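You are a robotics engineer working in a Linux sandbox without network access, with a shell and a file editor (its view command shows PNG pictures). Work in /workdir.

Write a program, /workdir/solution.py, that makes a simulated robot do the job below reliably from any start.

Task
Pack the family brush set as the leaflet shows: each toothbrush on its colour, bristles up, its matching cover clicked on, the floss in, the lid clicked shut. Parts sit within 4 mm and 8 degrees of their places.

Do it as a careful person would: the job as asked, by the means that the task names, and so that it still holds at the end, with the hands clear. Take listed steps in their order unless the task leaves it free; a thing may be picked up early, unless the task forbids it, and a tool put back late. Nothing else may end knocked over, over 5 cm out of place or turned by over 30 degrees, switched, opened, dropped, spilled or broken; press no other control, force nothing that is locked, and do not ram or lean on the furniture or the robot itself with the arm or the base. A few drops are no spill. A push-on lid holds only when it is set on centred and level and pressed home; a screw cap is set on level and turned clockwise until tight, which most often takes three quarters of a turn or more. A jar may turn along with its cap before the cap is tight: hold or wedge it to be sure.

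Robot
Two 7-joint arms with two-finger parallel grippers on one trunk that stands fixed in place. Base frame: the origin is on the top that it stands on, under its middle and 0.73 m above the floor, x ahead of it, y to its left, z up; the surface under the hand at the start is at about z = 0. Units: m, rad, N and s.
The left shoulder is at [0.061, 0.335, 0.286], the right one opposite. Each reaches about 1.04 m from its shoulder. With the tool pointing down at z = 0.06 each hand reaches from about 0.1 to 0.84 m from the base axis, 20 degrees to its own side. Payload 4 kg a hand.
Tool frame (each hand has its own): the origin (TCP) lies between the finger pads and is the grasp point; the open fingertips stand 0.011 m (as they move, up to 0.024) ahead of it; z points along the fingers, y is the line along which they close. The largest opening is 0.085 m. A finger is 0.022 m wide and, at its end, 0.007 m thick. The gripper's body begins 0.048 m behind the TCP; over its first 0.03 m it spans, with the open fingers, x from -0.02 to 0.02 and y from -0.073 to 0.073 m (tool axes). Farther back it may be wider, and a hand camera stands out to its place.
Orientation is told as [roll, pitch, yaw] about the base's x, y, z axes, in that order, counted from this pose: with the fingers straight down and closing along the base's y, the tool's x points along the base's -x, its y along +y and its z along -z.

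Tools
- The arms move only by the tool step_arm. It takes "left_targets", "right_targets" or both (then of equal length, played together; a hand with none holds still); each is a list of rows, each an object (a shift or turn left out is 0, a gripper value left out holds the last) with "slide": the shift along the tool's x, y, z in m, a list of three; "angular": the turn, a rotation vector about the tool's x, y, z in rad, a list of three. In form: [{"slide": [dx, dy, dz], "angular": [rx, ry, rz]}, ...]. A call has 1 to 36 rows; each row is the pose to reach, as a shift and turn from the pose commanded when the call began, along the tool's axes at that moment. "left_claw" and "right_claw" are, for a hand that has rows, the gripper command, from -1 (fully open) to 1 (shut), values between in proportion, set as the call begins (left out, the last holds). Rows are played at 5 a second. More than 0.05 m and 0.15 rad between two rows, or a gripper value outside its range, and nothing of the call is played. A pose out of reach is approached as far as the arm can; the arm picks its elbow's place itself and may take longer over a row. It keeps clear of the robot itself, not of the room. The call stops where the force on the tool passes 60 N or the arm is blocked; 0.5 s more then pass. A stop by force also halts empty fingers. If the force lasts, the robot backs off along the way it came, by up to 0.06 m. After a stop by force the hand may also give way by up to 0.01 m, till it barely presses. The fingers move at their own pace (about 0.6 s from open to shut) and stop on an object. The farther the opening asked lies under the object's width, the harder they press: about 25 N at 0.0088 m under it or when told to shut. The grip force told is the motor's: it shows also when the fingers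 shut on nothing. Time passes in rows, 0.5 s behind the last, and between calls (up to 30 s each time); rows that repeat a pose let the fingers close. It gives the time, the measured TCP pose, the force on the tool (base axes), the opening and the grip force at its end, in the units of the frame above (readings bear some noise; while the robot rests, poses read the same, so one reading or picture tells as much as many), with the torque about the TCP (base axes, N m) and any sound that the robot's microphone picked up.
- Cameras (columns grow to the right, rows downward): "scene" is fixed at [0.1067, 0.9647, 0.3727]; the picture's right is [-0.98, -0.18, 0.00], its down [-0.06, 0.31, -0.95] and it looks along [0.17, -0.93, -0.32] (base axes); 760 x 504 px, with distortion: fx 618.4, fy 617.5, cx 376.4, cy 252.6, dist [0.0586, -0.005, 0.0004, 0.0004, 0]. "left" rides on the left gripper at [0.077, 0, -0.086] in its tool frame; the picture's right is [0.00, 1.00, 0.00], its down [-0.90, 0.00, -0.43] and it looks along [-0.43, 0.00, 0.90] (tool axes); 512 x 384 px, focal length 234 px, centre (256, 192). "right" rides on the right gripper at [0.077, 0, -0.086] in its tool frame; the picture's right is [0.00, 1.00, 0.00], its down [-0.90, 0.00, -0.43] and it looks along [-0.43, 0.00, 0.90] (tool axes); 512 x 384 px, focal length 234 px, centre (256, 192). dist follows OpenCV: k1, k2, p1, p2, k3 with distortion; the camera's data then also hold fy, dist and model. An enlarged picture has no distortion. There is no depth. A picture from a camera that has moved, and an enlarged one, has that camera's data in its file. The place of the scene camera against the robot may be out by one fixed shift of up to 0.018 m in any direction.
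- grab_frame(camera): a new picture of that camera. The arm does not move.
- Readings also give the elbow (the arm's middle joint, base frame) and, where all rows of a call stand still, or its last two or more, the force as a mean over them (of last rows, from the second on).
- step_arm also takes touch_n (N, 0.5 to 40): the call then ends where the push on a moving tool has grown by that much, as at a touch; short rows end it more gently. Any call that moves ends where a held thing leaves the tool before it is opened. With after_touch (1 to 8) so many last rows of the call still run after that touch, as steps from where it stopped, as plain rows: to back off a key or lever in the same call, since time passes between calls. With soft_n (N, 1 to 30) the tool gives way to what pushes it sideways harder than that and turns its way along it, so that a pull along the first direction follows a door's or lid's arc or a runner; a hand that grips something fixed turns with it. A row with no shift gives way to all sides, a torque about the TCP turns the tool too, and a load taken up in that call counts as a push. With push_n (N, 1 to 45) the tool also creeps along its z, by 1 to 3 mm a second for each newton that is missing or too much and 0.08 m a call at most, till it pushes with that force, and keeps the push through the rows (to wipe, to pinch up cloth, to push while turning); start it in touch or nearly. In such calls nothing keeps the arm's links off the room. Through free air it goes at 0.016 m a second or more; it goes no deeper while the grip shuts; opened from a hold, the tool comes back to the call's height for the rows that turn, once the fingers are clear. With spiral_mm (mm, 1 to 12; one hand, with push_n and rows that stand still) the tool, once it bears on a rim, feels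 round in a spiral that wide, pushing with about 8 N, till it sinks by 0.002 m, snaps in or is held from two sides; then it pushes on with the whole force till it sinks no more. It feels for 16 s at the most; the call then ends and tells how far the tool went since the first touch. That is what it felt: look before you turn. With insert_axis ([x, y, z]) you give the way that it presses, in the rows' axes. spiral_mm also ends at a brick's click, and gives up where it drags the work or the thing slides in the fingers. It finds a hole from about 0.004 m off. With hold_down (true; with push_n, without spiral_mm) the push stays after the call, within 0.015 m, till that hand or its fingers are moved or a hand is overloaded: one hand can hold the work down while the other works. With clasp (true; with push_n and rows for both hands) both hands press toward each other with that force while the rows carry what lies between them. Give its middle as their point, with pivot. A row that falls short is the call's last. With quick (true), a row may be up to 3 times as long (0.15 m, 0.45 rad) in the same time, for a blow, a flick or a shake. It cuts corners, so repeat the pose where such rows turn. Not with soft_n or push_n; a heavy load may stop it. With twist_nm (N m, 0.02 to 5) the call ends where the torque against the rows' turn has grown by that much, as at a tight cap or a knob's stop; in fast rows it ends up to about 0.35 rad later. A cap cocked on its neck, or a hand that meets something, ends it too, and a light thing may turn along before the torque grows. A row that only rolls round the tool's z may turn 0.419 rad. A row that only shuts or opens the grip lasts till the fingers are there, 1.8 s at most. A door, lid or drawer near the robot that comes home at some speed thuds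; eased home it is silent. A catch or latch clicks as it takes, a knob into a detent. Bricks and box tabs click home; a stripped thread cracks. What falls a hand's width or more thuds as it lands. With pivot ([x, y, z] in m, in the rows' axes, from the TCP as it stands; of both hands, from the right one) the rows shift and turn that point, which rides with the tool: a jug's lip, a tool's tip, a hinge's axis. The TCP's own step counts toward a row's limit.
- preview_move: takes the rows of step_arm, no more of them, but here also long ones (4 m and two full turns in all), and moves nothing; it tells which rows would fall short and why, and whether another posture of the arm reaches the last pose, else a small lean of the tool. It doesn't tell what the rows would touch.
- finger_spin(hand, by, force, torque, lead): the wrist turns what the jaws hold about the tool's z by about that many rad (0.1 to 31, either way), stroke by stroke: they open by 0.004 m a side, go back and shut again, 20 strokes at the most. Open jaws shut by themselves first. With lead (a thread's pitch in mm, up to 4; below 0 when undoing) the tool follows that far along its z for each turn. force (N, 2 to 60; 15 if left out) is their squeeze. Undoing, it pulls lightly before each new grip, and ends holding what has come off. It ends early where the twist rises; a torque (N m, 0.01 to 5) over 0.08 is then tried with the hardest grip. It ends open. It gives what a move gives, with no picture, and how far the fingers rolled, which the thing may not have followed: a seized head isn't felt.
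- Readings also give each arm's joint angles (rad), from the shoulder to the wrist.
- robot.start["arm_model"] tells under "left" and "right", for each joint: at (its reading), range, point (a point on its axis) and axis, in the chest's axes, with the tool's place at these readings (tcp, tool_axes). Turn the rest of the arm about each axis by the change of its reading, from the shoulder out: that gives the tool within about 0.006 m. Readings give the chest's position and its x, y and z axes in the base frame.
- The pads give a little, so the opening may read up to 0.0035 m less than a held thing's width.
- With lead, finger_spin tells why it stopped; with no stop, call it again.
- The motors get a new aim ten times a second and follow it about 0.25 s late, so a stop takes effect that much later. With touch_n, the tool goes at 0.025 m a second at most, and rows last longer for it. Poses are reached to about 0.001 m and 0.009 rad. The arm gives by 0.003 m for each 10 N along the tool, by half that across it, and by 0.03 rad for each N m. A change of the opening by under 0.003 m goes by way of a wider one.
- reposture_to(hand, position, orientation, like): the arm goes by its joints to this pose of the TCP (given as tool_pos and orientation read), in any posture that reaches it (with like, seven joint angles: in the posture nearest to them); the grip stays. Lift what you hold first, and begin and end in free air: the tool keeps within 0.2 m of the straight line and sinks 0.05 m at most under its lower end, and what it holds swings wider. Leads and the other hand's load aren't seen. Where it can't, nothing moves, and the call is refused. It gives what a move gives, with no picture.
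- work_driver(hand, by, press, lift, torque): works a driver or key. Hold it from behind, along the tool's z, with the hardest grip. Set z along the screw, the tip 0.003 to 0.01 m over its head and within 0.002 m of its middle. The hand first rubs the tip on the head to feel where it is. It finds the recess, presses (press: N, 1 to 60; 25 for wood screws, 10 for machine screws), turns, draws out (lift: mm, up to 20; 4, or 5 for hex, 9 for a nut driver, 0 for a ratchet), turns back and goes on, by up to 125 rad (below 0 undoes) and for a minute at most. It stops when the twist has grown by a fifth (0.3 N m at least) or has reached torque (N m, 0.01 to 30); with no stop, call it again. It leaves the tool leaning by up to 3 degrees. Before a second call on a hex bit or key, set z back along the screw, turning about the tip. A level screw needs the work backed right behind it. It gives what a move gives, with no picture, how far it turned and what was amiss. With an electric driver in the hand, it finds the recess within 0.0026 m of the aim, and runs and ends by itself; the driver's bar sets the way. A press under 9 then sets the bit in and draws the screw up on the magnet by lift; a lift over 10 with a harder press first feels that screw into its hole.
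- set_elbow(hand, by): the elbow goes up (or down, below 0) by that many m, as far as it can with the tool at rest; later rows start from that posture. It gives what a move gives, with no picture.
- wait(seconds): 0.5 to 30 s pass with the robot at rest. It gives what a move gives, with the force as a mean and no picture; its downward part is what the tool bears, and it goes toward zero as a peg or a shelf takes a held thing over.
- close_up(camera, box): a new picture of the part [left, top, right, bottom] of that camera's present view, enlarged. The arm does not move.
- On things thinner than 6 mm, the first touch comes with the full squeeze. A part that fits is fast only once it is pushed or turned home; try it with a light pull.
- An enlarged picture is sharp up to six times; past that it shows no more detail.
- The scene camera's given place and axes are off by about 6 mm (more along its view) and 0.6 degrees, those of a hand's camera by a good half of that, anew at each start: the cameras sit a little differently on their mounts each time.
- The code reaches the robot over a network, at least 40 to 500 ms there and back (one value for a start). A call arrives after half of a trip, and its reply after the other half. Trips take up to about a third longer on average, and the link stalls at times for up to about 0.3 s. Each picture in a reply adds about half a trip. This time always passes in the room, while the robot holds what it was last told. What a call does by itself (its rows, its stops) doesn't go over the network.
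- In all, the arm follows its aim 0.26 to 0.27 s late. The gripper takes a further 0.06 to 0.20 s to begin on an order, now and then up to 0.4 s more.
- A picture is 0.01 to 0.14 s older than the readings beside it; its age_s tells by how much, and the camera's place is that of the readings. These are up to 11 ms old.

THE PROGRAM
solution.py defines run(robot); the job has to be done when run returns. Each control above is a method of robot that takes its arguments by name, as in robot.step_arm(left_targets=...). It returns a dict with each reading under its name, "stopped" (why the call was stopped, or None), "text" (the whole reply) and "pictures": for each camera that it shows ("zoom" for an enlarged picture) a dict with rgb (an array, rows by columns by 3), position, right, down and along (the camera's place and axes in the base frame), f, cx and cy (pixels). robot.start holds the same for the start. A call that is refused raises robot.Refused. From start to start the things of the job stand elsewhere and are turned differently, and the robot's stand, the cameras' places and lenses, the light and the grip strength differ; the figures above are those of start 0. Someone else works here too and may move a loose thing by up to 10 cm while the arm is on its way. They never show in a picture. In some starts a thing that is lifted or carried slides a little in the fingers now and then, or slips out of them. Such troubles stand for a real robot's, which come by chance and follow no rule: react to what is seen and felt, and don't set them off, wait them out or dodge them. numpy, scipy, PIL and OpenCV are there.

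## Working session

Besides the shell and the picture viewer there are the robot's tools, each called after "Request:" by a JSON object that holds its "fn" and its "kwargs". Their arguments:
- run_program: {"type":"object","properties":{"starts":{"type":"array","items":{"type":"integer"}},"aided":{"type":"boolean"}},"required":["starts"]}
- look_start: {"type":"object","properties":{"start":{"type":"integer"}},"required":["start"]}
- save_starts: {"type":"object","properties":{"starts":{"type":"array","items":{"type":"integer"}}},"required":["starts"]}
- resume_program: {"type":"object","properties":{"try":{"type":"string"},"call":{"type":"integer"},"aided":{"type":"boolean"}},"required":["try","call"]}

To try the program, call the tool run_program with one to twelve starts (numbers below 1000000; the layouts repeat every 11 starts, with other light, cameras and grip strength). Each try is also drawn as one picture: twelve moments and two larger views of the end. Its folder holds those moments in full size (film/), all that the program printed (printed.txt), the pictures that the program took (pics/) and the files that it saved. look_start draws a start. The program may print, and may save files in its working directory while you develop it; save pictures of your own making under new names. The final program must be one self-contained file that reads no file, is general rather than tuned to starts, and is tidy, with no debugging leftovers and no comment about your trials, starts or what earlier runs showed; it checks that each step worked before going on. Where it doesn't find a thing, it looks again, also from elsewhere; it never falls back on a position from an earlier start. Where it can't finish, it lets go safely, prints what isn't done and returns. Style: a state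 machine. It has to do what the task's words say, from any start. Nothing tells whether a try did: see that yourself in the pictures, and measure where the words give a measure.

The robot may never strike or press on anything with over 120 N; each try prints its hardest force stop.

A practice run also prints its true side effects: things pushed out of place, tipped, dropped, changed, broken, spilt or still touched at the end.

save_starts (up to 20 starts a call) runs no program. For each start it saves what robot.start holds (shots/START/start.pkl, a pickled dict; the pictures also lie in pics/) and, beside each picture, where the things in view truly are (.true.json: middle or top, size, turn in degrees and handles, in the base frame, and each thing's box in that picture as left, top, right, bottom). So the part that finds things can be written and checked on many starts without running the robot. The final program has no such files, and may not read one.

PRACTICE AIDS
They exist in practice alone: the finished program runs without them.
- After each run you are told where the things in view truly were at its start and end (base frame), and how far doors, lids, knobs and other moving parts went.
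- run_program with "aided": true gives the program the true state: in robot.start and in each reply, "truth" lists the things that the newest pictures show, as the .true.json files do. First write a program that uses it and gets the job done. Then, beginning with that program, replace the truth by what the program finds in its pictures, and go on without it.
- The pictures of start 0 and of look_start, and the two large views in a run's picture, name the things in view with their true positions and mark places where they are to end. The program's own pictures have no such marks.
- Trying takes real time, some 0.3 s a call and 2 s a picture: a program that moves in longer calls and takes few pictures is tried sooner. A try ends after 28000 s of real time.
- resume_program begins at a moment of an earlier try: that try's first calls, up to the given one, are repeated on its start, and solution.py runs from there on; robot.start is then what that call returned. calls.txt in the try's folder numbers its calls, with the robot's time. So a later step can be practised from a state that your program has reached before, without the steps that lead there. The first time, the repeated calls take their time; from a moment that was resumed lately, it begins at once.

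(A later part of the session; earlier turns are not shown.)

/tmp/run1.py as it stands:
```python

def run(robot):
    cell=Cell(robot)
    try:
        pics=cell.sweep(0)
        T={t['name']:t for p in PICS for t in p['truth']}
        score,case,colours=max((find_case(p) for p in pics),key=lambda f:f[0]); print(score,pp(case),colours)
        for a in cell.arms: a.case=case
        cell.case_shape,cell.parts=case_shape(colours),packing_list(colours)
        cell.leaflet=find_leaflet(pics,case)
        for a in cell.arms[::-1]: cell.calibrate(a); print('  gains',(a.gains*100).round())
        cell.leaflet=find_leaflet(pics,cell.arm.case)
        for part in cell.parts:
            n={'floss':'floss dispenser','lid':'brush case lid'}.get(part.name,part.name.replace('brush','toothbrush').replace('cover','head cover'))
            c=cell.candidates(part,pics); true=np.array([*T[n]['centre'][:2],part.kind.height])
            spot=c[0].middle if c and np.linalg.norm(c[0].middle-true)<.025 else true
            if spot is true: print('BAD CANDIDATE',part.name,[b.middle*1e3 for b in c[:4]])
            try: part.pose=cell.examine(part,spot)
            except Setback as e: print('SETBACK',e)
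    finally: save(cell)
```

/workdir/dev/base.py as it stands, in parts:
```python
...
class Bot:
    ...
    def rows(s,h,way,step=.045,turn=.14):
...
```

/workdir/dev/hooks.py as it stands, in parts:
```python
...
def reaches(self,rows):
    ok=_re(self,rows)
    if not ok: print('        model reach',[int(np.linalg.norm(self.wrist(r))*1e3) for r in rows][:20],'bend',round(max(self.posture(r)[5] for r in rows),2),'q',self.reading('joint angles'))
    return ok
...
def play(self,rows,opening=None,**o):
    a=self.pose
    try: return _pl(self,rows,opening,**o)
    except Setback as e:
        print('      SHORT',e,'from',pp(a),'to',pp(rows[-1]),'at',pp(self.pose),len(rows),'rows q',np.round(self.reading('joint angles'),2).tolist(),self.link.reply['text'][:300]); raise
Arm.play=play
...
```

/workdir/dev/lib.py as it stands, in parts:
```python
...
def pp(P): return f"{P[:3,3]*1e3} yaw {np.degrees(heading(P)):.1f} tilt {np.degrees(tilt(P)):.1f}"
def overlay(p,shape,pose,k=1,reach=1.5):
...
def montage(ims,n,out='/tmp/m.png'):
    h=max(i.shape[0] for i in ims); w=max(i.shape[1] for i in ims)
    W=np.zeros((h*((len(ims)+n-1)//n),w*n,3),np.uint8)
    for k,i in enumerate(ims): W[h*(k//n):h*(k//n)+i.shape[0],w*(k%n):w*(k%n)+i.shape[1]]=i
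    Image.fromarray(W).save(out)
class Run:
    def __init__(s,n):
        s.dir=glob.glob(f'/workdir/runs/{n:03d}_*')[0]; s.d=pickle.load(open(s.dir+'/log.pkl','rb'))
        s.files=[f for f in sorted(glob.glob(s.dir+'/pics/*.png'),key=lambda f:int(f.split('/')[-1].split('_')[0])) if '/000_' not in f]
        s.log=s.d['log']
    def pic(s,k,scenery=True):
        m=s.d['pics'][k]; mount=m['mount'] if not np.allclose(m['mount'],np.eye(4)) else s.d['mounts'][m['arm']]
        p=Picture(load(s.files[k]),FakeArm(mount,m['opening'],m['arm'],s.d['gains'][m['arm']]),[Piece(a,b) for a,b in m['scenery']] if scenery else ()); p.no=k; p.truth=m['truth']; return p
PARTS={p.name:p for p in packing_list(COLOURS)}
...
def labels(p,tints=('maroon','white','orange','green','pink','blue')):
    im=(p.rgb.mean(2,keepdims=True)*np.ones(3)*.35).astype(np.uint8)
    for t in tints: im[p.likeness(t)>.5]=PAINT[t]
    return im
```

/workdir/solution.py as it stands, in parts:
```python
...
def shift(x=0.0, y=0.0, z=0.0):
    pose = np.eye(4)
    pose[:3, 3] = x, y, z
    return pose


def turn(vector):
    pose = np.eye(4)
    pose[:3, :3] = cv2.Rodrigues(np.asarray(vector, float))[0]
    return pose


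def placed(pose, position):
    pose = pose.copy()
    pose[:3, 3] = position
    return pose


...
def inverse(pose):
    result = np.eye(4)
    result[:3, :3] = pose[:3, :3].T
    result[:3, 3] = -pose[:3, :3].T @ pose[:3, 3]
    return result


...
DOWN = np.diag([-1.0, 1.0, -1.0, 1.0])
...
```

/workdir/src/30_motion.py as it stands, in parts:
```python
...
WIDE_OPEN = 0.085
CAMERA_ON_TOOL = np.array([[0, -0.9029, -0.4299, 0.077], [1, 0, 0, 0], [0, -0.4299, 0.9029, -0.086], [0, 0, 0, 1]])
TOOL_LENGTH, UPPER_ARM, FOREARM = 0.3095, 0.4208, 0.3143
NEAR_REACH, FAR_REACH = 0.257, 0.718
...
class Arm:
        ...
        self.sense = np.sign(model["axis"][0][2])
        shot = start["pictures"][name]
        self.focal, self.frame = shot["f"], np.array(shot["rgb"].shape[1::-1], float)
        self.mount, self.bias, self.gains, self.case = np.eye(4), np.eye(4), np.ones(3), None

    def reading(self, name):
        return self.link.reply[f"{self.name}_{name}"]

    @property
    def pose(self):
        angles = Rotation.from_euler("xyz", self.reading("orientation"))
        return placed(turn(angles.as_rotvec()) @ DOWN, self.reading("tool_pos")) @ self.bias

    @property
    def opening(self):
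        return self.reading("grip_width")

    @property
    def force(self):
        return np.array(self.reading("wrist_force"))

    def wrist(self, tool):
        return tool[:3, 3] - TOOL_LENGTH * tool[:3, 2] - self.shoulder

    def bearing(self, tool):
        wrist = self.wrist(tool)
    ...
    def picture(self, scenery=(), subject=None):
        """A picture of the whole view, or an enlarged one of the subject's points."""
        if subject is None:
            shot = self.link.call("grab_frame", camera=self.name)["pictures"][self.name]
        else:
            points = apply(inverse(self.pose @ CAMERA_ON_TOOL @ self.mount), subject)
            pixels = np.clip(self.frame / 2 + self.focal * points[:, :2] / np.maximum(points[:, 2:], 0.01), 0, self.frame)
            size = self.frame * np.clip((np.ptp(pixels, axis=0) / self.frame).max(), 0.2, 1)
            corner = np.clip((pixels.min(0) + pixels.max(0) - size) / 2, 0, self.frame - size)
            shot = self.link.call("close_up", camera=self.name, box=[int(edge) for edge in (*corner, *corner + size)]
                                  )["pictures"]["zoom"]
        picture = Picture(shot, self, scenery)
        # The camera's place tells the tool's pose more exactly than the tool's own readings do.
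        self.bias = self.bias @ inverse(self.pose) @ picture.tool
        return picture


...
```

Request:
{"fn": "run_program", "kwargs": {"starts": [0,3,7,1], "aided": true}}

```text
start 0: the program ran to its end; ended at 191 s after 200 calls; force stops 0; side effects: none; picture: runs/014_start0/film.png
truly, at the start (base frame, m): blue toothbrush middle [0.265, 0.429, 0.026], turned -90.0 degrees; pink toothbrush middle [0.365, 0.429, 0.026], turned -90.0 degrees; green toothbrush middle [0.215, 0.429, 0.026], turned -90.0 degrees; orange toothbrush middle [0.315, 0.429, 0.026], turned -90.0 degrees; floss dispenser middle [0.433, 0.367, 0.019], turned -70.0 degrees; blue head cover middle [0.149, 0.122, 0.01], turned 140.0 degrees; pink head cover middle [0.456, 0.17, 0.015], turned 127.0 degrees; green head cover middle [0.417, 0.235, 0.017], turned 87.0 degrees; orange head cover middle [0.164, 0.023, 0.015], turned 177.0 degrees; brush case lid middle [0.345, -0.161, 0.032], turned 28.0 degrees; brush case middle [0.275, 0.17, 0.019], turned -90.0 degrees; brush set board middle [0.31, 0.17, 0.012], turned -90.0 degrees; brush set leaflet middle [0.606, 0.216, 0.133], turned -87.0 degrees
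truly, at the end (base frame, m): blue toothbrush middle [0.265, 0.429, 0.026], turned -90.0 degrees; pink toothbrush middle [0.365, 0.429, 0.026], turned -90.0 degrees; green toothbrush middle [0.215, 0.429, 0.026], turned -90.0 degrees; orange toothbrush middle [0.315, 0.429, 0.026], turned -90.0 degrees; floss dispenser middle [0.433, 0.367, 0.019], turned -70.0 degrees; blue head cover middle [0.149, 0.122, 0.01], turned 140.0 degrees; pink head cover middle [0.456, 0.17, 0.015], turned 127.0 degrees; green head cover middle [0.417, 0.235, 0.017], turned 87.0 degrees; orange head cover middle [0.164, 0.023, 0.015], turned 177.0 degrees; brush case lid middle [0.345, -0.161, 0.032], turned 28.0 degrees; brush set leaflet middle [0.606, 0.216, 0.133], turned -87.0 degrees; brush set board middle [0.31, 0.17, 0.012], turned -90.0 degrees; brush case middle [0.275, 0.17, 0.019], turned -90.0 degrees
, 0.447, 0.421, 2.007, -0.513, 0.744, 1.691]
      preview 194 ['left_targets'] (row 6: joint 6 at its end (1 is at the shoulder); short by 0.026 m and 0.0 rad; no clear posture reaches the last pose 
        model reach [420, 438, 458, 480, 503, 529, 514, 501, 490, 481, 475, 472, 472, 472, 472, 472, 472, 472, 472, 471] bend 1.45 q [0.127, 0.447, 0.421, 2.007, -0.513, 0.744, 1.691]
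      preview 195 ['left_targets'] (row 6: joint 6 at its end (1 is at the shoulder); short by 0.058 m and 0.0 rad; no clear posture reaches the last pose 
        model reach [421, 440, 462, 486, 512, 539, 532, 525, 519, 514, 509, 505, 502, 499, 497, 496, 496, 496, 497, 499] bend 1.48 q [0.127, 0.447, 0.421, 2.007, -0.513, 0.744, 1.691]
      preview 196 ['left_targets'] (row 6: joint 6 at its end (1 is at the shoulder); short by 0.058 m and 0.0 rad; no clear posture reaches the last pose 
        model reach [421, 440, 462, 486, 512, 539, 525, 512, 501, 493, 487, 484, 484, 484, 484, 484, 484, 484, 483, 483] bend 1.5 q [0.127, 0.447, 0.421, 2.007, -0.513, 0.744, 1.691]
      preview 197 ['left_targets'] (row 7: joint 6 at its end (1 is at the shoulder); short by 0.075 m and 0.035 rad; no clear posture reaches the last pos
        model reach [420, 437, 456, 477, 500, 524, 550, 543, 536, 531, 525, 521, 517, 513, 511, 509, 508, 508, 508, 509] bend 1.53 q [0.127, 0.447, 0.421, 2.007, -0.513, 0.744, 1.691]
      preview 198 ['left_targets'] (row 7: joint 6 at its end (1 is at the shoulder); short by 0.075 m and 0.035 rad; no clear posture reaches the last pos
        model reach [420, 437, 456, 477, 500, 524, 550, 536, 523, 513, 505, 499, 496, 496, 496, 496, 496, 496, 496, 495] bend 1.54 q [0.127, 0.447, 0.421, 2.007, -0.513, 0.744, 1.691]
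      preview 199 ['left_targets'] (row 6: joint 6 at its end (1 is at the shoulder); short by 0.031 m and 0.017 rad; no clear posture reaches the last pos
        model reach [421, 439, 459, 482, 507, 533, 561, 554, 548, 542, 537, 532, 528, 525, 523, 521, 520, 520, 520, 521] bend 1.58 q [0.127, 0.447, 0.421, 2.007, -0.513, 0.744, 1.691]
      preview 200 ['left_targets'] (row 6: joint 6 at its end (1 is at the shoulder); short by 0.031 m and 0.017 rad; no clear posture reaches the last pos
        model reach [421, 439, 459, 482, 507, 533, 561, 547, 535, 524, 517, 511, 508, 508, 508, 508, 508, 508, 508, 508] bend 1.59 q [0.127, 0.447, 0.421, 2.007, -0.513, 0.744, 1.691]
SETBACK the left arm has no free way
calls 200 pics 23 clock 169.5 real 296

start 3: the program ran to its end; ended at 149 s after 128 calls; force stops 0; side effects: none; picture: runs/014_start3/film.png
truly, at the start (base frame, m): blue toothbrush middle [0.265, 0.229, 0.026], turned -90.0 degrees; pink toothbrush middle [0.365, 0.229, 0.026], turned -90.0 degrees; green toothbrush middle [0.215, 0.229, 0.026], turned -90.0 degrees; orange toothbrush middle [0.315, 0.229, 0.026], turned -90.0 degrees; blue head cover middle [0.455, -0.054, 0.015], turned -135.0 degrees; pink head cover middle [0.386, -0.226, 0.017], turned 69.0 degrees; green head cover middle [0.465, -0.226, 0.01], turned 110.0 degrees; orange head cover middle [0.466, 0.199, 0.01], turned 102.0 degrees; brush case lid middle [0.248, -0.38, 0.03], turned -164.0 degrees; brush case middle [0.275, -0.03, 0.019], turned -90.0 degrees; brush set board middle [0.31, -0.03, 0.012], turned -90.0 degrees; brush set leaflet middle [0.603, 0.039, 0.133], turned -94.0 degrees; slip printer middle [0.425, 0.74, 0.064], turned -90.0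 degrees; blue plug middle [0.258, 0.672, 0.006], turned -90.0 degrees
truly, at the end (base frame, m): blue toothbrush middle [0.265, 0.229, 0.026], turned -90.0 degrees; pink toothbrush middle [0.365, 0.229, 0.026], turned -90.0 degrees; green toothbrush middle [0.215, 0.229, 0.026], turned -90.0 degrees; orange toothbrush middle [0.315, 0.229, 0.026], turned -90.0 degrees; floss dispenser middle [0.145, 0.145, 0.014], turned 148.0 degrees; blue head cover middle [0.455, -0.054, 0.015], turned -135.0 degrees; pink head cover middle [0.386, -0.226, 0.017], turned 69.0 degrees; green head cover middle [0.465, -0.226, 0.01], turned 110.0 degrees; orange head cover middle [0.466, 0.199, 0.01], turned 102.0 degrees; brush case lid middle [0.248, -0.38, 0.03], turned -164.0 degrees; brush set board middle [0.31, -0.03, 0.012], turned -90.0 degrees; brush case middle [0.275, -0.03, 0.019], turned -90.0 degrees; brush set leaflet middle [0.603, 0.039, 0.133], turned -94.0 degrees
9, 0.0928]
left_orientation: [0.004, 0.167, 2.442]
left_wrist_force: [0.4, 0.9, -0.4]
left_wrist_torque: [0.0, 0.02, 0.02]
left_grip_width: 0.085
left_grip_force: 0.0
left_joint angles: [1.154, 0.658, 0.365, 1.735, -0.328, 0.639, 0.073]
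left_elbow: [0.1679,
SETBACK the left arm fell short by 14 mm and 0.00 rad
      preview 123 ['left_targets'] (row 24: joint 4 at its end (1 is at the shoulder); short by 0.046 m and 0.0 rad; another posture of the arm reaches the
        model reach [481, 476, 470, 465, 460, 455, 450, 445, 440, 435, 430, 426, 421, 417, 412, 408, 404, 400, 395, 391] bend 1.0 q [1.154, 0.658, 0.365, 1.735, -0.328, 0.639, 0.073]
      REFUSED step_arm was refused: row 1 steps farther than a row can; nothing moved
      SHORT step_arm was refused: row 1 steps farther than a row can; nothing moved from [386.1 -79.7  92.8] yaw -40.0 tilt 180.0 to [200. 635. 320.] yaw 65.5 tilt 180.0 at [386.1 -79.7  92.8] yaw -40.0 tilt 180.0 21 rows q [1.15, 0.66, 0.36, 1.74, -0.33, 0.64, 0.07] clock: 148.0
left_tool_pos: [0.3856, -0.0789, 0.0928]
left_orientation: [0.004, 0.167, 2.442]
left_wrist_force: [0.4, 0.9, -0.4]
left_wrist_torque: [0.0, 0.02, 0.02]
left_grip_width: 0.085
left_grip_force: 0.0
left_joint angles: [1.154, 0.658, 0.365, 1.735, -0.328, 0.639, 0.073]
left_elbow: [0.1679,
SETBACK step_arm was refused: row 1 steps farther than a row can; nothing moved
      preview 126 ['left_targets'] (row 21: joint 4 at its end (1 is at the shoulder); short by 0.028 m and 0.0 rad; no clear posture reaches the last pose
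        model reach [498, 510, 521, 533, 544, 556, 567, 579, 590, 602, 614, 625, 618, 612, 608, 606, 605, 630, 655, 681] bend 1.26 q [1.154, 0.658, 0.365, 1.735, -0.328, 0.639, 0.073]
      REFUSED step_arm was refused: row 1 steps farther than a row can; nothing moved
      SHORT step_arm was refused: row 1 steps farther than a row can; nothing moved from [386.1 -79.7  92.8] yaw -40.0 tilt 180.0 to [200. 635. 320.] yaw 65.5 tilt 180.0 at [386.1 -79.7  92.8] yaw -40.0 tilt 180.0 21 rows q [1.15, 0.66, 0.36, 1.74, -0.33, 0.64, 0.07] clock: 148.0
left_tool_pos: [0.3856, -0.0789, 0.0928]
left_orientation: [0.004, 0.167, 2.442]
left_wrist_force: [0.4, 0.9, -0.4]
left_wrist_torque: [0.0, 0.02, 0.02]
left_grip_width: 0.085
left_grip_force: 0.0
left_joint angles: [1.154, 0.658, 0.365, 1.735, -0.328, 0.639, 0.073]
left_elbow: [0.1679,
SETBACK step_arm was refused: row 1 steps farther than a row can; nothing moved
calls 128 pics 23 clock 148.0 real 173

start 7: the program ran to its end; ended at 139 s after 120 calls; force stops 0; side effects: none; picture: runs/014_start7/film.png
truly, at the start (base frame, m): blue toothbrush middle [0.215, 0.379, 0.026], turned -90.0 degrees; pink toothbrush middle [0.315, 0.379, 0.026], turned -90.0 degrees; green toothbrush middle [0.165, 0.379, 0.026], turned -90.0 degrees; orange toothbrush middle [0.265, 0.379, 0.026], turned -90.0 degrees; floss dispenser middle [0.382, 0.339, 0.019], turned -115.0 degrees; blue head cover middle [0.411, 0.175, 0.013], turned 35.0 degrees; pink head cover middle [0.359, -0.025, 0.017], turned 151.0 degrees; green head cover middle [0.414, 0.127, 0.011], turned -44.0 degrees; orange head cover middle [0.372, 0.456, 0.017], turned -44.0 degrees; brush case lid middle [0.193, -0.116, 0.032], turned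 -169.0 degrees; brush set leaflet middle [0.557, 0.148, 0.133], turned -87.0 degrees; brush set board middle [0.26, 0.12, 0.012], turned -90.0 degrees; brush case middle [0.225, 0.12, 0.019], turned -90.0 degrees; slip printer middle [0.375, 0.89, 0.064], turned -90.0 degrees
truly, at the end (base frame, m): blue toothbrush middle [0.215, 0.379, 0.026], turned -90.0 degrees; pink toothbrush middle [0.315, 0.379, 0.026], turned -90.0 degrees; green toothbrush middle [0.165, 0.379, 0.026], turned -90.0 degrees; orange toothbrush middle [0.265, 0.379, 0.026], turned -90.0 degrees; floss dispenser middle [0.382, 0.339, 0.019], turned -115.0 degrees; blue head cover middle [0.411, 0.175, 0.013], turned 35.0 degrees; pink head cover middle [0.359, -0.025, 0.017], turned 151.0 degrees; green head cover middle [0.414, 0.127, 0.011], turned -44.0 degrees; orange head cover middle [0.372, 0.456, 0.017], turned -44.0 degrees; brush case lid middle [0.193, -0.116, 0.032], turned -169.0 degrees; brush case middle [0.225, 0.12, 0.019], turned -90.0 degrees; brush set board middle [0.26, 0.12, 0.012], turned -90.0 degrees; brush set leaflet middle [0.557, 0.148, 0.133], turned -87.0 degrees
e left arm fell short by 15 mm and 0.00 rad from [293.2  12.2  90.8] yaw 20.3 tilt 180.0 to [328.5 105.1  92. ] yaw 40.0 tilt 170.3 at [340.4 109.5  93. ] yaw 39.8 tilt 180.0 4 rows q [0.92, 0.45, 0.16, 2.13, 0.18, 0.56, -1.63] clock: 130.6
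left_tool_pos: [0.3405, 0.1086, 0.093]
left_orientation: [-0.002, 0.164, -2.449]
left_wrist_force: [0.2, 0.2, 0.3]
left_wrist_torque: [-0.03, 0.03, -0.01]
left_grip_width: 0.0854
left_grip_force: 0.1
left_joint angles: [0.925, 0.45, 0.155, 2.133, 0.183, 0.557, -1.634]
left_elbow: [0.173
SETBACK the left arm fell short by 15 mm and 0.00 rad
      SHORT the left arm fell short by 20 mm and 0.00 rad from [340.4 109.5  93. ] yaw 39.8 tilt 180.0 to [334.3 256.8 113. ] yaw 60.0 tilt 180.0 at [347.2 267.2 116.7] yaw 59.9 tilt 180.0 5 rows q [0.32, 0.29, 0.14, 2.27, -0.08, 0.58, -1.17] clock: 132.7
left_tool_pos: [0.3476, 0.2664, 0.1168]
left_orientation: [0.003, -0.003, -2.098]
left_wrist_force: [-0.3, -0.1, -0.9]
left_wrist_torque: [0.03, 0.01, 0.01]
left_grip_width: 0.0854
left_grip_force: 0.0
left_joint angles: [0.321, 0.29, 0.138, 2.271, -0.08, 0.583, -1.166]
left_elbow: [0.1
SETBACK the left arm fell short by 20 mm and 0.00 rad
      preview 116 ['left_targets'] (row 15: the arm would meet the robot's body; short by 0.024 m and 0.0 rad; another posture of the arm reaches the last 
        model reach [320, 317, 320, 328, 340, 356, 376, 398, 423, 451, 480, 469, 459, 488, 518, 548, 522, 497, 472, 449] bend 1.02 q [0.321, 0.29, 0.138, 2.271, -0.08, 0.583, -1.166]
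      preview 117 ['left_targets'] (row 15: the arm would meet the other arm; short by 0.024 m and 0.0 rad; another posture of the arm reaches the last pos
        model reach [320, 319, 322, 330, 341, 357, 376, 398, 423, 449, 477, 506, 496, 486, 510, 534, 559, 529, 500, 470] bend 1.05 q [0.321, 0.29, 0.138, 2.271, -0.08, 0.583, -1.166]
      SHORT the left arm fell short by 71 mm and 0.00 rad from [347.2 267.2 116.7] yaw 59.9 tilt 180.0 to [209.2 -13.  137.8] yaw -100.0 tilt 170.3 at [180.2 -65.9 140.9] yaw -100.0 tilt 180.0 23 rows q [0.71, 0.47, -0.68, 2.01, 0.39, 0.63, 0.14] clock: 138.7
left_tool_pos: [0.1795, -0.0653, 0.1409]
left_orientation: [-0.007, 0.169, 1.393]
left_wrist_force: [0.2, 0.0, 0.2]
left_wrist_torque: [0.03, 0.0, -0.01]
left_grip_width: 0.0854
left_grip_force: 0.1
left_joint angles: [0.71, 0.469, -0.682, 2.007, 0.386, 0.634, 0.136]
left_elbow: [0.2059
SETBACK the left arm fell short by 71 mm and 0.00 rad
calls 120 pics 22 clock 138.7 real 161

start 1: the program ran to its end; ended at 158 s after 142 calls; force stops 0; side effects: none; picture: runs/014_start1/film.png
truly, at the start (base frame, m): blue toothbrush middle [0.265, 0.429, 0.026], turned -90.0 degrees; pink toothbrush middle [0.365, 0.429, 0.026], turned -90.0 degrees; green toothbrush middle [0.215, 0.429, 0.026], turned -90.0 degrees; orange toothbrush middle [0.315, 0.429, 0.026], turned -90.0 degrees; floss dispenser middle [0.085, 0.231, 0.009], turned -175.0 degrees; blue head cover middle [0.42, 0.084, 0.017], turned 29.0 degrees; pink head cover middle [0.455, 0.171, 0.015], turned 133.0 degrees; green head cover middle [0.281, 0.304, 0.017], turned -176.0 degrees; orange head cover middle [0.428, 0.422, 0.017], turned 103.0 degrees; brush case lid middle [0.331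, -0.159, 0.032], turned 30.0 degrees; brush set leaflet middle [0.603, 0.283, 0.133], turned -88.0 degrees; brush set board middle [0.31, 0.17, 0.012], turned -90.0 degrees; brush case middle [0.275, 0.17, 0.019], turned -90.0 degrees; slip printer middle [0.425, 0.94, 0.064], turned -90.0 degrees
truly, at the end (base frame, m): blue toothbrush middle [0.265, 0.429, 0.026], turned -90.0 degrees; pink toothbrush middle [0.365, 0.429, 0.026], turned -90.0 degrees; green toothbrush middle [0.215, 0.429, 0.026], turned -90.0 degrees; orange toothbrush middle [0.315, 0.429, 0.026], turned -90.0 degrees; floss dispenser middle [0.085, 0.231, 0.009], turned -175.0 degrees; blue head cover middle [0.42, 0.084, 0.017], turned 29.0 degrees; pink head cover middle [0.455, 0.171, 0.015], turned 133.0 degrees; green head cover middle [0.281, 0.304, 0.017], turned -176.0 degrees; orange head cover middle [0.428, 0.422, 0.017], turned 103.0 degrees; brush case lid middle [0.334, -0.167, 0.032], turned 31.0 degrees; brush case middle [0.275, 0.17, 0.019], turned -90.0 degrees; brush set board middle [0.31, 0.17, 0.012], turned -90.0 degrees
 524, 499, 475, 452, 431, 412, 394, 379, 366, 356, 349, 346, 345, 349, 355, 364, 377, 392] bend 1.63 q [0.747, -0.541, 1.656, 1.241, 0.559, 1.81, -0.058]
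      preview 134 ['left_targets'] (row 30: the arm would meet the robot's body; short by 0.038 m and 0.0 rad; no clear posture reaches the last pose from 
        model reach [575, 547, 521, 496, 472, 450, 430, 412, 397, 385, 376, 370, 368, 369, 374, 383, 394, 409, 426, 445] bend 1.62 q [0.747, -0.541, 1.656, 1.241, 0.559, 1.81, -0.058]
      preview 135 ['left_targets'] (row 8: the arm would meet the robot's body; short by 0.038 m and 0.017 rad; no clear posture reaches the last pose from
        model reach [571, 540, 509, 481, 454, 429, 406, 386, 370, 358, 349, 345, 346, 352, 361, 375, 393, 414, 437, 463] bend 1.62 q [0.747, -0.541, 1.656, 1.241, 0.559, 1.81, -0.058]
      preview 136 ['left_targets'] (row 8: the arm would meet the robot's body; short by 0.028 m and 0.035 rad; another posture of the arm reaches the last
        model reach [572, 541, 512, 483, 457, 432, 410, 390, 373, 360, 351, 346, 345, 349, 357, 369, 384, 403, 424, 448] bend 1.62 q [0.747, -0.541, 1.656, 1.241, 0.559, 1.81, -0.058]
      preview 137 ['left_targets'] (row 8: the arm would meet the robot's body; short by 0.034 m and 0.0 rad; no clear posture reaches the last pose from h
        model reach [571, 540, 511, 482, 456, 431, 410, 391, 375, 363, 356, 353, 354, 360, 370, 385, 402, 423, 447, 472] bend 1.61 q [0.747, -0.541, 1.656, 1.241, 0.559, 1.81, -0.058]
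      preview 138 ['left_targets'] (row 32: the arm would meet the robot's body; short by 0.011 m and 0.0 rad; no clear posture reaches the last pose from 
        model reach [578, 552, 528, 505, 483, 463, 444, 427, 411, 399, 388, 381, 376, 374, 375, 379, 386, 396, 408, 423] bend 1.63 q [0.747, -0.541, 1.656, 1.241, 0.559, 1.81, -0.058]
      SHORT the left arm fell short by 334 mm and 0.00 rad from [ 64.1 748.3 417.8] yaw 64.7 tilt 180.0 to [390.4 -54.5 128.4] yaw -120.0 tilt 159.9 at [ 263.  -152.6   58. ] yaw -96.8 tilt 180.0 26 rows q [0.83, 0.75, -0.28, 1.74, -0.16, 0.53, 0.82] clock: 157.9
left_tool_pos: [0.2627, -0.1519, 0.0585]
left_orientation: [0.124, 0.281, 1.451]
left_wrist_force: [-0.6, -0.6, 0.0]
left_wrist_torque: [0.03, -0.01, 0.01]
left_grip_width: 0.0849
left_grip_force: 0.0
left_joint angles: [0.829, 0.75, -0.281, 1.742, -0.159, 0.529, 0.819]
left_elbow: [0.2
SETBACK the left arm fell short by 334 mm and 0.00 rad
calls 142 pics 22 clock 157.9 real 232
```

```bash
cd /workdir && ./py - <<'E'
s=open('src/30_motion.py').read()
old=s[s.index("CAMERA_ON_TOOL = "):s.index("TOOL_LENGTH, ")]
s=s.replace(old,"CAMERA_ON_TOOL = shift(0.077, 0, -0.086) @ turn(-0.4444 * Y) @ turn(np.pi / 2 * Z)\n")
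old=s[s.index("    @property\n    def pose"):s.index("    @property\n    def opening")]
s=s.replace(old,'''    @property
    def told_pose(self):
        angles = Rotation.from_euler("xyz", self.reading("orientation"))
        return placed(turn(angles.as_rotvec()) @ DOWN, self.reading("tool_pos"))

    @property
    def pose(self):
        return self.told_pose @ self.bias

''')
s=s.replace("self.bias = self.bias @ inverse(self.pose) @ picture.tool","self.bias = inverse(self.told_pose) @ picture.tool")
open('src/30_motion.py','w').write(s)
s=open('dev/hooks.py').read()
s=s.replace("LOG=[];","import builtins; _out=open('debug.txt','w')\ndef print(*a): builtins.print(*a,file=_out,flush=True)\nLOG=[];").replace(",self.link.reply['text'][:300]","")
s=s.replace("[int(np.linalg.norm(self.wrist(r))*1e3) for r in rows][:20]","min(int(np.linalg.norm(self.wrist(r))*1e3) for r in rows),pp(rows[-1])")
open('dev/hooks.py','w').write(s)
E
./py -c "
from lib import *
np.set_printoptions(precision=4);print(CAMERA_ON_TOOL)"; cat src/* dev/hooks.py /tmp/run1.py > solution.py; grep -h "examine\|best_fit\|BAD\|calib\|gains" runs/014_start*/printed.txt | cut -c1-200
```

```text
[[ 0.     -0.9029 -0.4299  0.077 ]
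 [ 1.      0.      0.      0.    ]
 [ 0.     -0.4299  0.9029 -0.086 ]
 [ 0.      0.      0.      1.    ]]
  calibrated right 6 [-4.7  2.3  2.3] [-0.8 -1.2 -3.6] [275.2 170.    0.3] yaw -0.1 tilt 0.0 0.984
  gains [99. 98. 97.]
  calibrated left 7 [-0.6  3.4  3.8] [ 6.8 -4.2 -2.8] [274.5 170.8   0.7] yaw 0.0 tilt 0.0 0.959
  gains [94. 95. 97.]
   best_fit pics [17, 18, 19] [314.3 429.1  26. ] yaw 90.1 tilt 0.0 share 0.91/748 (1.0s)
  examine orange brush [312.2 442.2  24. ] left -> ok TRUE [315. 429.  26.] yaw -90.0 tilt 0
  calibrated right 6 [-1.5 -0.2 -0.2] [-1.3 -0.9  0. ] [275.7 170.    0.4] yaw -0.0 tilt 0.0 0.983
  gains [94. 90. 89.]
  calibrated left 7 [-2.5 -2.1 -0.3] [-1.5  0.1  6.2] [275.9 168.9   0.4] yaw -0.0 tilt 0.0 0.956
  gains [81. 81. 79.]
   best_fit pics [17, 18, 19] [315.7 427.1  25.8] yaw 90.1 tilt 0.0 share 0.90/751 (0.8s)
  examine orange brush [313.3 439.8  24. ] left -> ok TRUE [315. 429.  26.] yaw -90.0 tilt 0
  calibrated right 7 [ 0.1  4.5 -1.8] [-3.   1.5 -0.3] [275.1 -30.2   0.3] yaw -0.0 tilt 0.0 0.982
  gains [110. 112. 121.]
  calibrated left 7 [-2.7  0.  -2.9] [-0.4  5.3 -5. ] [274.2 -30.4   0.7] yaw -0.0 tilt 0.0 0.969
  gains [100. 102. 108.]
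   best_fit pics [18, 19, 20] [313.7 227.9  26. ] yaw 90.0 tilt 0.0 share 0.87/834 (1.0s)
  examine orange brush [312.1 240.7  24. ] left -> ok TRUE [315. 229.  26.] yaw -90.0 tilt 0
  calibrated right 7 [-0.1 -2.4 -5.9] [ 1.6 -3.8  1.7] [225.6 119.7   0.2] yaw -0.1 tilt 0.0 0.987
  gains [93. 92. 95.]
  calibrated left 6 [ 0.3  3.4 -1.4] [-4.3 -0.6  3.2] [224.2 120.    0.7] yaw -0.0 tilt 0.0 0.985
  gains [92. 94. 97.]
   best_fit pics [17, 18, 19] [264.  378.4  26.4] yaw 90.0 tilt 0.0 share 0.82/821 (1.1s)
  examine orange brush [261.4 399.1  24. ] left -> ok TRUE [265. 379.  26.] yaw -90.0 tilt 0
BAD CANDIDATE green brush []
  examine green brush [165. 379.  24.] left -> None TRUE [165. 379.  26.] yaw -90.0 tilt 0
```

Request:
{"fn": "run_program", "kwargs": {"starts": [0,3,7,1], "aided": true}}

```text
start 0: the program ran to its end; ended at 224 s after 182 calls; force stops 0; side effects: none; picture: runs/015_start0/film.png
truly, at the start (base frame, m): blue toothbrush middle [0.265, 0.429, 0.026], turned -90.0 degrees; pink toothbrush middle [0.365, 0.429, 0.026], turned -90.0 degrees; green toothbrush middle [0.215, 0.429, 0.026], turned -90.0 degrees; orange toothbrush middle [0.315, 0.429, 0.026], turned -90.0 degrees; floss dispenser middle [0.433, 0.367, 0.019], turned -70.0 degrees; blue head cover middle [0.149, 0.122, 0.01], turned 140.0 degrees; pink head cover middle [0.456, 0.17, 0.015], turned 127.0 degrees; green head cover middle [0.417, 0.235, 0.017], turned 87.0 degrees; orange head cover middle [0.164, 0.023, 0.015], turned 177.0 degrees; brush case lid middle [0.345, -0.161, 0.032], turned 28.0 degrees; brush case middle [0.275, 0.17, 0.019], turned -90.0 degrees; brush set board middle [0.31, 0.17, 0.012], turned -90.0 degrees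; brush set leaflet middle [0.606, 0.216, 0.133], turned -87.0 degrees
truly, at the end (base frame, m): blue toothbrush middle [0.265, 0.429, 0.026], turned -90.0 degrees; pink toothbrush middle [0.365, 0.429, 0.026], turned -90.0 degrees; green toothbrush middle [0.215, 0.429, 0.026], turned -90.0 degrees; orange toothbrush middle [0.315, 0.429, 0.026], turned -90.0 degrees; floss dispenser middle [0.433, 0.367, 0.019], turned -70.0 degrees; blue head cover middle [0.149, 0.122, 0.01], turned 140.0 degrees; pink head cover middle [0.456, 0.17, 0.015], turned 127.0 degrees; green head cover middle [0.417, 0.235, 0.017], turned 87.0 degrees; orange head cover middle [0.164, 0.023, 0.015], turned 177.0 degrees; brush case lid middle [0.345, -0.161, 0.032], turned 28.0 degrees; brush set board middle [0.31, 0.17, 0.012], turned -90.0 degrees; brush case middle [0.275, 0.17, 0.019], turned -90.0 degrees; brush set leaflet middle [0.606, 0.216, 0.133], turned -87.0 degrees

start 3: the program ran to its end; ended at 206 s after 190 calls; force stops 0; side effects: none; picture: runs/015_start3/film.png
truly, at the start (base frame, m): blue toothbrush middle [0.265, 0.229, 0.026], turned -90.0 degrees; pink toothbrush middle [0.365, 0.229, 0.026], turned -90.0 degrees; green toothbrush middle [0.215, 0.229, 0.026], turned -90.0 degrees; orange toothbrush middle [0.315, 0.229, 0.026], turned -90.0 degrees; blue head cover middle [0.455, -0.054, 0.015], turned -135.0 degrees; pink head cover middle [0.386, -0.226, 0.017], turned 69.0 degrees; green head cover middle [0.465, -0.226, 0.01], turned 110.0 degrees; orange head cover middle [0.466, 0.199, 0.01], turned 102.0 degrees; brush case lid middle [0.248, -0.38, 0.03], turned -164.0 degrees; brush case middle [0.275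, -0.03, 0.019], turned -90.0 degrees; brush set board middle [0.31, -0.03, 0.012], turned -90.0 degrees; brush set leaflet middle [0.603, 0.039, 0.133], turned -94.0 degrees; slip printer middle [0.425, 0.74, 0.064], turned -90.0 degrees; blue plug middle [0.258, 0.672, 0.006], turned -90.0 degrees
truly, at the end (base frame, m): blue toothbrush middle [0.265, 0.229, 0.026], turned -90.0 degrees; pink toothbrush middle [0.365, 0.229, 0.026], turned -90.0 degrees; green toothbrush middle [0.215, 0.229, 0.026], turned -90.0 degrees; orange toothbrush middle [0.315, 0.229, 0.026], turned -90.0 degrees; floss dispenser middle [0.145, 0.145, 0.014], turned 148.0 degrees; blue head cover middle [0.455, -0.054, 0.015], turned -135.0 degrees; pink head cover middle [0.386, -0.226, 0.017], turned 69.0 degrees; green head cover middle [0.465, -0.226, 0.01], turned 110.0 degrees; orange head cover middle [0.466, 0.199, 0.01], turned 102.0 degrees; brush case lid middle [0.248, -0.38, 0.03], turned -164.0 degrees; blue plug middle [0.258, 0.672, 0.006], turned -90.0 degrees; slip printer middle [0.425, 0.74, 0.064], turned -90.0 degrees

start 7: the program ran to its end; ended at 176 s after 170 calls; force stops 0; side effects: none; picture: runs/015_start7/film.png
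truly, at the start (base frame, m): blue toothbrush middle [0.215, 0.379, 0.026], turned -90.0 degrees; pink toothbrush middle [0.315, 0.379, 0.026], turned -90.0 degrees; green toothbrush middle [0.165, 0.379, 0.026], turned -90.0 degrees; orange toothbrush middle [0.265, 0.379, 0.026], turned -90.0 degrees; floss dispenser middle [0.382, 0.339, 0.019], turned -115.0 degrees; blue head cover middle [0.411, 0.175, 0.013], turned 35.0 degrees; pink head cover middle [0.359, -0.025, 0.017], turned 151.0 degrees; green head cover middle [0.414, 0.127, 0.011], turned -44.0 degrees; orange head cover middle [0.372, 0.456, 0.017], turned -44.0 degrees; brush case lid middle [0.193, -0.116, 0.032], turned -169.0 degrees; brush set leaflet middle [0.557, 0.148, 0.133], turned -87.0 degrees; brush set board middle [0.26, 0.12, 0.012], turned -90.0 degrees; brush case middle [0.225, 0.12, 0.019], turned -90.0 degrees; slip printer middle [0.375, 0.89, 0.064], turned -90.0 degrees
truly, at the end (base frame, m): blue toothbrush middle [0.215, 0.379, 0.026], turned -90.0 degrees; pink toothbrush middle [0.315, 0.379, 0.026], turned -90.0 degrees; green toothbrush middle [0.165, 0.379, 0.026], turned -90.0 degrees; orange toothbrush middle [0.265, 0.379, 0.026], turned -90.0 degrees; floss dispenser middle [0.382, 0.339, 0.019], turned -115.0 degrees; blue head cover middle [0.411, 0.175, 0.013], turned 35.0 degrees; pink head cover middle [0.359, -0.025, 0.017], turned 151.0 degrees; green head cover middle [0.414, 0.127, 0.011], turned -44.0 degrees; orange head cover middle [0.372, 0.456, 0.017], turned -44.0 degrees; brush case lid middle [0.193, -0.116, 0.032], turned -169.0 degrees; brush case middle [0.225, 0.12, 0.019], turned -90.0 degrees; brush set board middle [0.26,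 0.12, 0.012], turned -90.0 degrees

start 1: the program ran to its end; ended at 204 s after 181 calls; force stops 0; side effects: none; picture: runs/015_start1/film.png
truly, at the start (base frame, m): blue toothbrush middle [0.265, 0.429, 0.026], turned -90.0 degrees; pink toothbrush middle [0.365, 0.429, 0.026], turned -90.0 degrees; green toothbrush middle [0.215, 0.429, 0.026], turned -90.0 degrees; orange toothbrush middle [0.315, 0.429, 0.026], turned -90.0 degrees; floss dispenser middle [0.085, 0.231, 0.009], turned -175.0 degrees; blue head cover middle [0.42, 0.084, 0.017], turned 29.0 degrees; pink head cover middle [0.455, 0.171, 0.015], turned 133.0 degrees; green head cover middle [0.281, 0.304, 0.017], turned -176.0 degrees; orange head cover middle [0.428, 0.422, 0.017], turned 103.0 degrees; brush case lid middle [0.331, -0.159, 0.032], turned 30.0 degrees; brush set leaflet middle [0.603, 0.283, 0.133], turned -88.0 degrees; brush set board middle [0.31, 0.17, 0.012], turned -90.0 degrees; brush case middle [0.275, 0.17, 0.019], turned -90.0 degrees; slip printer middle [0.425, 0.94, 0.064], turned -90.0 degrees
truly, at the end (base frame, m): blue toothbrush middle [0.265, 0.429, 0.026], turned -90.0 degrees; pink toothbrush middle [0.365, 0.429, 0.026], turned -90.0 degrees; green toothbrush middle [0.215, 0.429, 0.026], turned -90.0 degrees; orange toothbrush middle [0.315, 0.429, 0.026], turned -90.0 degrees; floss dispenser middle [0.085, 0.231, 0.009], turned -175.0 degrees; blue head cover middle [0.42, 0.084, 0.017], turned 29.0 degrees; pink head cover middle [0.455, 0.171, 0.015], turned 133.0 degrees; green head cover middle [0.281, 0.304, 0.017], turned -176.0 degrees; orange head cover middle [0.428, 0.422, 0.017], turned 103.0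 degrees; brush case lid middle [0.331, -0.159, 0.032], turned 30.0 degrees
```

```bash
cd /workdir; for d in runs/015_*; do echo $d; cat $d/debug.txt | awk '/best_fit/{b=$0; sub(/.*\] \[/,"[",b); next} /examine/{sub(/\[[^]]*\] /,""); print $0, "| FIT", b; b=""; next} {print}' | cut -c1-200; done
```

```text
runs/015_start0
0.6696901321411133 [277. 165.   0.] yaw 0.0 tilt 0.0 ['orange', 'green', 'pink', 'blue']
  calibrated right 6 [-4.9  2.3  2.5] [-0.6 -0.4 -4.5] [275.1 169.9   0. ] yaw -0.0 tilt 0.0 0.989
  gains [98. 96. 95.]
  calibrated left 7 [-0.4  3.   3.9] [ 5.1 -4.3 -2.9] [274.6 170.9   0.6] yaw 0.0 tilt 0.0 0.961
  gains [96. 97. 99.]
  examine orange brush left -> ok TRUE [315. 429.  26.] yaw -90.0 tilt 0 | FIT [314.2 429.2  26.6] yaw 90.1 tilt 0.0 share 0.91/750 (1.3s)
  examine green brush left -> ok TRUE [215. 429.  26.] yaw -90.0 tilt 0 | FIT [214.3 429.1  25.9] yaw 90.0 tilt 0.0 share 0.85/747 (1.8s)
  examine pink brush left -> ok TRUE [365. 429.  26.] yaw -90.0 tilt 0 | FIT [364.3 429.   26.9] yaw 90.1 tilt 0.0 share 0.89/752 (1.8s)
  examine blue brush left -> ok TRUE [265. 429.  26.] yaw -90.0 tilt 0 | FIT [264.3 429.   26. ] yaw 90.1 tilt 0.0 share 0.89/745 (1.2s)
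  examine orange cover left -> ok TRUE [164.  23.  15.] yaw 177.0 tilt 28 | FIT [163.3  23.6  14. ] yaw -3.4 tilt 28.6 share 0.80/347 (0.7s)
  examine green cover left -> ok TRUE [417. 235.  17.] yaw 87.0 tilt 0 | FIT [416.2 235.6  16.5] yaw 87.2 tilt 0.0 share 0.88/357 (0.9s)
  examine pink cover left -> ok TRUE [456. 170.  15.] yaw 127.0 tilt 27 | FIT [455.1 171.2  14.3] yaw 127.2 tilt 27.1 share 0.96/347 (0.7s)
  examine blue cover left -> ok TRUE [149. 122.  10.] yaw 140.0 tilt 90 | FIT [148.1 123.    9.2] yaw -39.9 tilt 89.4 share 0.96/299 (0.5s)
  examine floss left -> ok TRUE [433. 367.  19.] yaw -70.0 tilt 0 | FIT [432.5 367.6  19.1] yaw -70.2 tilt 3.3 share 0.78/599 (0.7s)
  examine lid left -> ok TRUE [ 345. -161.   32.] yaw 28.0 tilt 0 | FIT [ 342.7 -161.7   46.2] yaw 28.1 tilt 6.2 share 0.85/412 (0.2s)
calls 182 pics 47 clock 223.6 real 235
runs/015_start1
0.6745703816413879 [277. 165.   0.] yaw 0.0 tilt 0.0 ['orange', 'green', 'pink', 'blue']
  calibrated right 6 [-1.8 -0.3  0.2] [-1.4  0.3  0.3] [275.7 170.    0.2] yaw -0.0 tilt 0.0 0.982
  gains [94. 90. 89.]
  calibrated left 7 [-2.  -2.4 -0.3] [-2.6 -2.   5.6] [276.  168.8   0.4] yaw 0.0 tilt 0.0 0.958
  gains [83. 82. 81.]
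  examine orange brush left -> ok TRUE [315. 429.  26.] yaw -90.0 tilt 0 | FIT [315.9 426.9  26.2] yaw 90.1 tilt 0.0 share 0.90/749 (1.0s)
  examine green brush left -> ok TRUE [215. 429.  26.] yaw -90.0 tilt 0 | FIT [215.8 427.   25.8] yaw 90.0 tilt 0.0 share 0.84/746 (1.2s)
  examine pink brush left -> ok TRUE [365. 429.  26.] yaw -90.0 tilt 0 | FIT [365.8 426.9  26.2] yaw 90.1 tilt 0.0 share 0.92/754 (1.6s)
  examine blue brush left -> ok TRUE [265. 429.  26.] yaw -90.0 tilt 0 | FIT [265.9 427.6  23.1] yaw 90.1 tilt 177.3 share 0.93/675 (1.1s)
  examine orange cover left -> ok TRUE [428. 422.  17.] yaw 103.0 tilt 0 | FIT [428.8 420.7  16.5] yaw 103.3 tilt 0.0 share 0.84/351 (0.9s)
  examine green cover left -> None TRUE [281. 304.  17.] yaw -176.0 tilt 0 | FIT [281.7 302.7  16.4] yaw 4.4 tilt 0.4 share 0.65/353 (0.8s)
  examine pink cover left -> ok TRUE [455. 171.  15.] yaw 133.0 tilt 28 | FIT [455.4 169.7  14.5] yaw -46.7 tilt 27.2 share 0.98/349 (0.5s)
  examine blue cover left -> ok TRUE [420.  84.  17.] yaw 29.0 tilt 0 | FIT [420.7  82.7  16.6] yaw -151.4 tilt 0.0 share 0.78/352 (0.5s)
  examine floss right -> ok TRUE [ 85. 231.   9.] yaw -175.0 tilt 0 | FIT [ 84.8 231.5   8.5] yaw -174.7 tilt 3.6 share 0.95/601 (0.7s)
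  examine lid right -> ok TRUE [ 331. -159.   32.] yaw 30.0 tilt 0 | FIT [ 328.9 -160.1   44.9] yaw 30.3 tilt 2.9 share 0.81/404 (0.1s)
calls 181 pics 47 clock 203.9 real 223
runs/015_start3
0.6553155183792114 [274. -30.   0.] yaw 0.0 tilt 0.0 ['orange', 'green', 'pink', 'blue']
  calibrated right 7 [-0.   4.5 -1.8] [-3.1  2.  -1.1] [275.1 -30.2   0.2] yaw 0.0 tilt 0.0 0.982
  gains [108. 110. 119.]
  calibrated left 7 [-2.9 -0.1 -2.9] [-1.   6.5 -4.6] [274.2 -30.4   0.3] yaw -0.0 tilt 0.0 0.97
  gains [102. 103. 109.]
  examine orange brush left -> ok TRUE [315. 229.  26.] yaw -90.0 tilt 0 | FIT [313.6 227.9  25.7] yaw 90.0 tilt 0.0 share 0.86/841 (1.1s)
  examine green brush left -> ok TRUE [215. 229.  26.] yaw -90.0 tilt 0 | FIT [213.6 227.8  26.2] yaw 89.9 tilt 0.0 share 0.79/809 (1.5s)
  examine pink brush left -> ok TRUE [365. 229.  26.] yaw -90.0 tilt 0 | FIT [363.8 228.   26.5] yaw 90.0 tilt 0.0 share 0.90/849 (1.0s)
  examine blue brush left -> ok TRUE [265. 229.  26.] yaw -90.0 tilt 0 | FIT [263.7 227.8  25.9] yaw 90.0 tilt 0.0 share 0.91/842 (1.0s)
  examine orange cover left -> ok TRUE [466. 199.  10.] yaw 102.0 tilt 90 | FIT [462.7 197.7   9.4] yaw -78.0 tilt 76.8 share 0.71/299 (0.6s)
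  examine green cover left -> ok TRUE [ 465. -226.   10.] yaw 110.0 tilt 90 | FIT [ 464.4 -226.7    9. ] yaw -70.2 tilt 89.6 share 0.86/296 (0.5s)
  examine pink cover left -> ok TRUE [ 386. -226.   17.] yaw 69.0 tilt 0 | FIT [ 385.  -226.7   16.3] yaw 69.2 tilt 0.0 share 0.79/353 (0.7s)
  examine blue cover left -> ok TRUE [455. -54.  15.] yaw -135.0 tilt 28 | FIT [453.8 -54.7  15. ] yaw 45.5 tilt 28.5 share 0.97/348 (0.7s)
  examine floss right -> ok TRUE [145. 145.  14.] yaw 148.0 tilt 13 | FIT [145.2 144.6  14.3] yaw 147.7 tilt 12.7 share 0.78/598 (0.7s)
  examine lid right -> ok TRUE [ 248. -380.   30.] yaw -164.0 tilt 4 | FIT [ 249.7 -380.7   45.2] yaw 16.6 tilt 0.0 share 0.86/404 (0.2s)
calls 190 pics 48 clock 205.8 real 227
runs/015_start7
0.6052073240280151 [232. 120.   0.] yaw 0.0 tilt 0.0 ['orange', 'green', 'pink', 'blue']
  calibrated right 7 [-0.7 -2.  -5.7] [ 2.9 -1.7  1.1] [225.6 119.7   0.1] yaw -0.0 tilt 0.0 0.985
  gains [93. 92. 94.]
  calibrated left 6 [ 0.   3.3 -0.8] [-4.   0.5  2.6] [224.1 120.1   0.3] yaw 0.0 tilt 0.0 0.985
  gains [92. 94. 97.]
  examine orange brush left -> ok TRUE [265. 379.  26.] yaw -90.0 tilt 0 | FIT [263.9 378.3  25.6] yaw 90.1 tilt 0.0 share 0.81/808 (1.5s)
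BAD CANDIDATE green brush []
  examine green brush left -> None TRUE [165. 379.  26.] yaw -90.0 tilt 0 | FIT 
  examine pink brush left -> ok TRUE [315. 379.  26.] yaw -90.0 tilt 0 | FIT [314.  378.1  25.5] yaw 90.1 tilt 0.0 share 0.90/742 (1.4s)
  examine blue brush left -> ok TRUE [215. 379.  26.] yaw -90.0 tilt 0 | FIT [213.9 378.5  22.4] yaw 90.1 tilt 179.4 share 0.92/708 (1.1s)
  examine orange cover left -> ok TRUE [372. 456.  17.] yaw -44.0 tilt 0 | FIT [371.1 456.   16.1] yaw 135.8 tilt 0.0 share 0.85/358 (0.5s)
  examine green cover left -> ok TRUE [414. 127.  11.] yaw -44.0 tilt 36 | FIT [412.7 127.1  10.3] yaw 135.6 tilt 36.0 share 0.95/347 (1.0s)
  examine pink cover left -> ok TRUE [359. -25.  17.] yaw 151.0 tilt 0 | FIT [357.9 -25.   16.4] yaw 151.4 tilt 0.0 share 0.85/356 (0.7s)
  examine blue cover left -> ok TRUE [411. 175.  13.] yaw 35.0 tilt 20 | FIT [409.5 174.6  13.2] yaw 35.0 tilt 20.2 share 0.95/354 (0.6s)
  examine floss left -> ok TRUE [382. 339.  19.] yaw -115.0 tilt 0 | FIT [381.3 339.   18.9] yaw -114.9 tilt 6.1 share 0.81/588 (1.2s)
  examine lid left -> ok TRUE [ 193. -116.   32.] yaw -169.0 tilt 0 | FIT [ 189.2 -116.5   44.8] yaw 11.0 tilt 0.0 share 0.78/406 (0.2s)
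calls 170 pics 44 clock 175.4 real 203
```

```bash
cd /workdir && sed -i "s#def __init__(s,n):#def __init__(s,n,st=''):#; s#runs/{n:03d}_\*'#runs/{n:03d}_start{st if st!=\"\" else \"*\"}'#" dev/lib.py && cat > /tmp/a.py <<'E'
from lib import *
ims=[]
for st,name in((1,'green cover'),(3,'orange cover'),(7,'floss'),(7,'lid')):
    r=Run(15,st); e=[e for e in r.log if e['name']==name][0]; P=[r.pic(k) for k in e['pics']]
    ims+=[overlay(p,PARTS[name].shape,e['pose']) for p in P]+[labels(P[0],(PARTS[name].tint,'dark' if 'cover' in name else 'ink'))]
montage(ims,4)
E
./py /tmp/a.py
```

```text
(no output)
```

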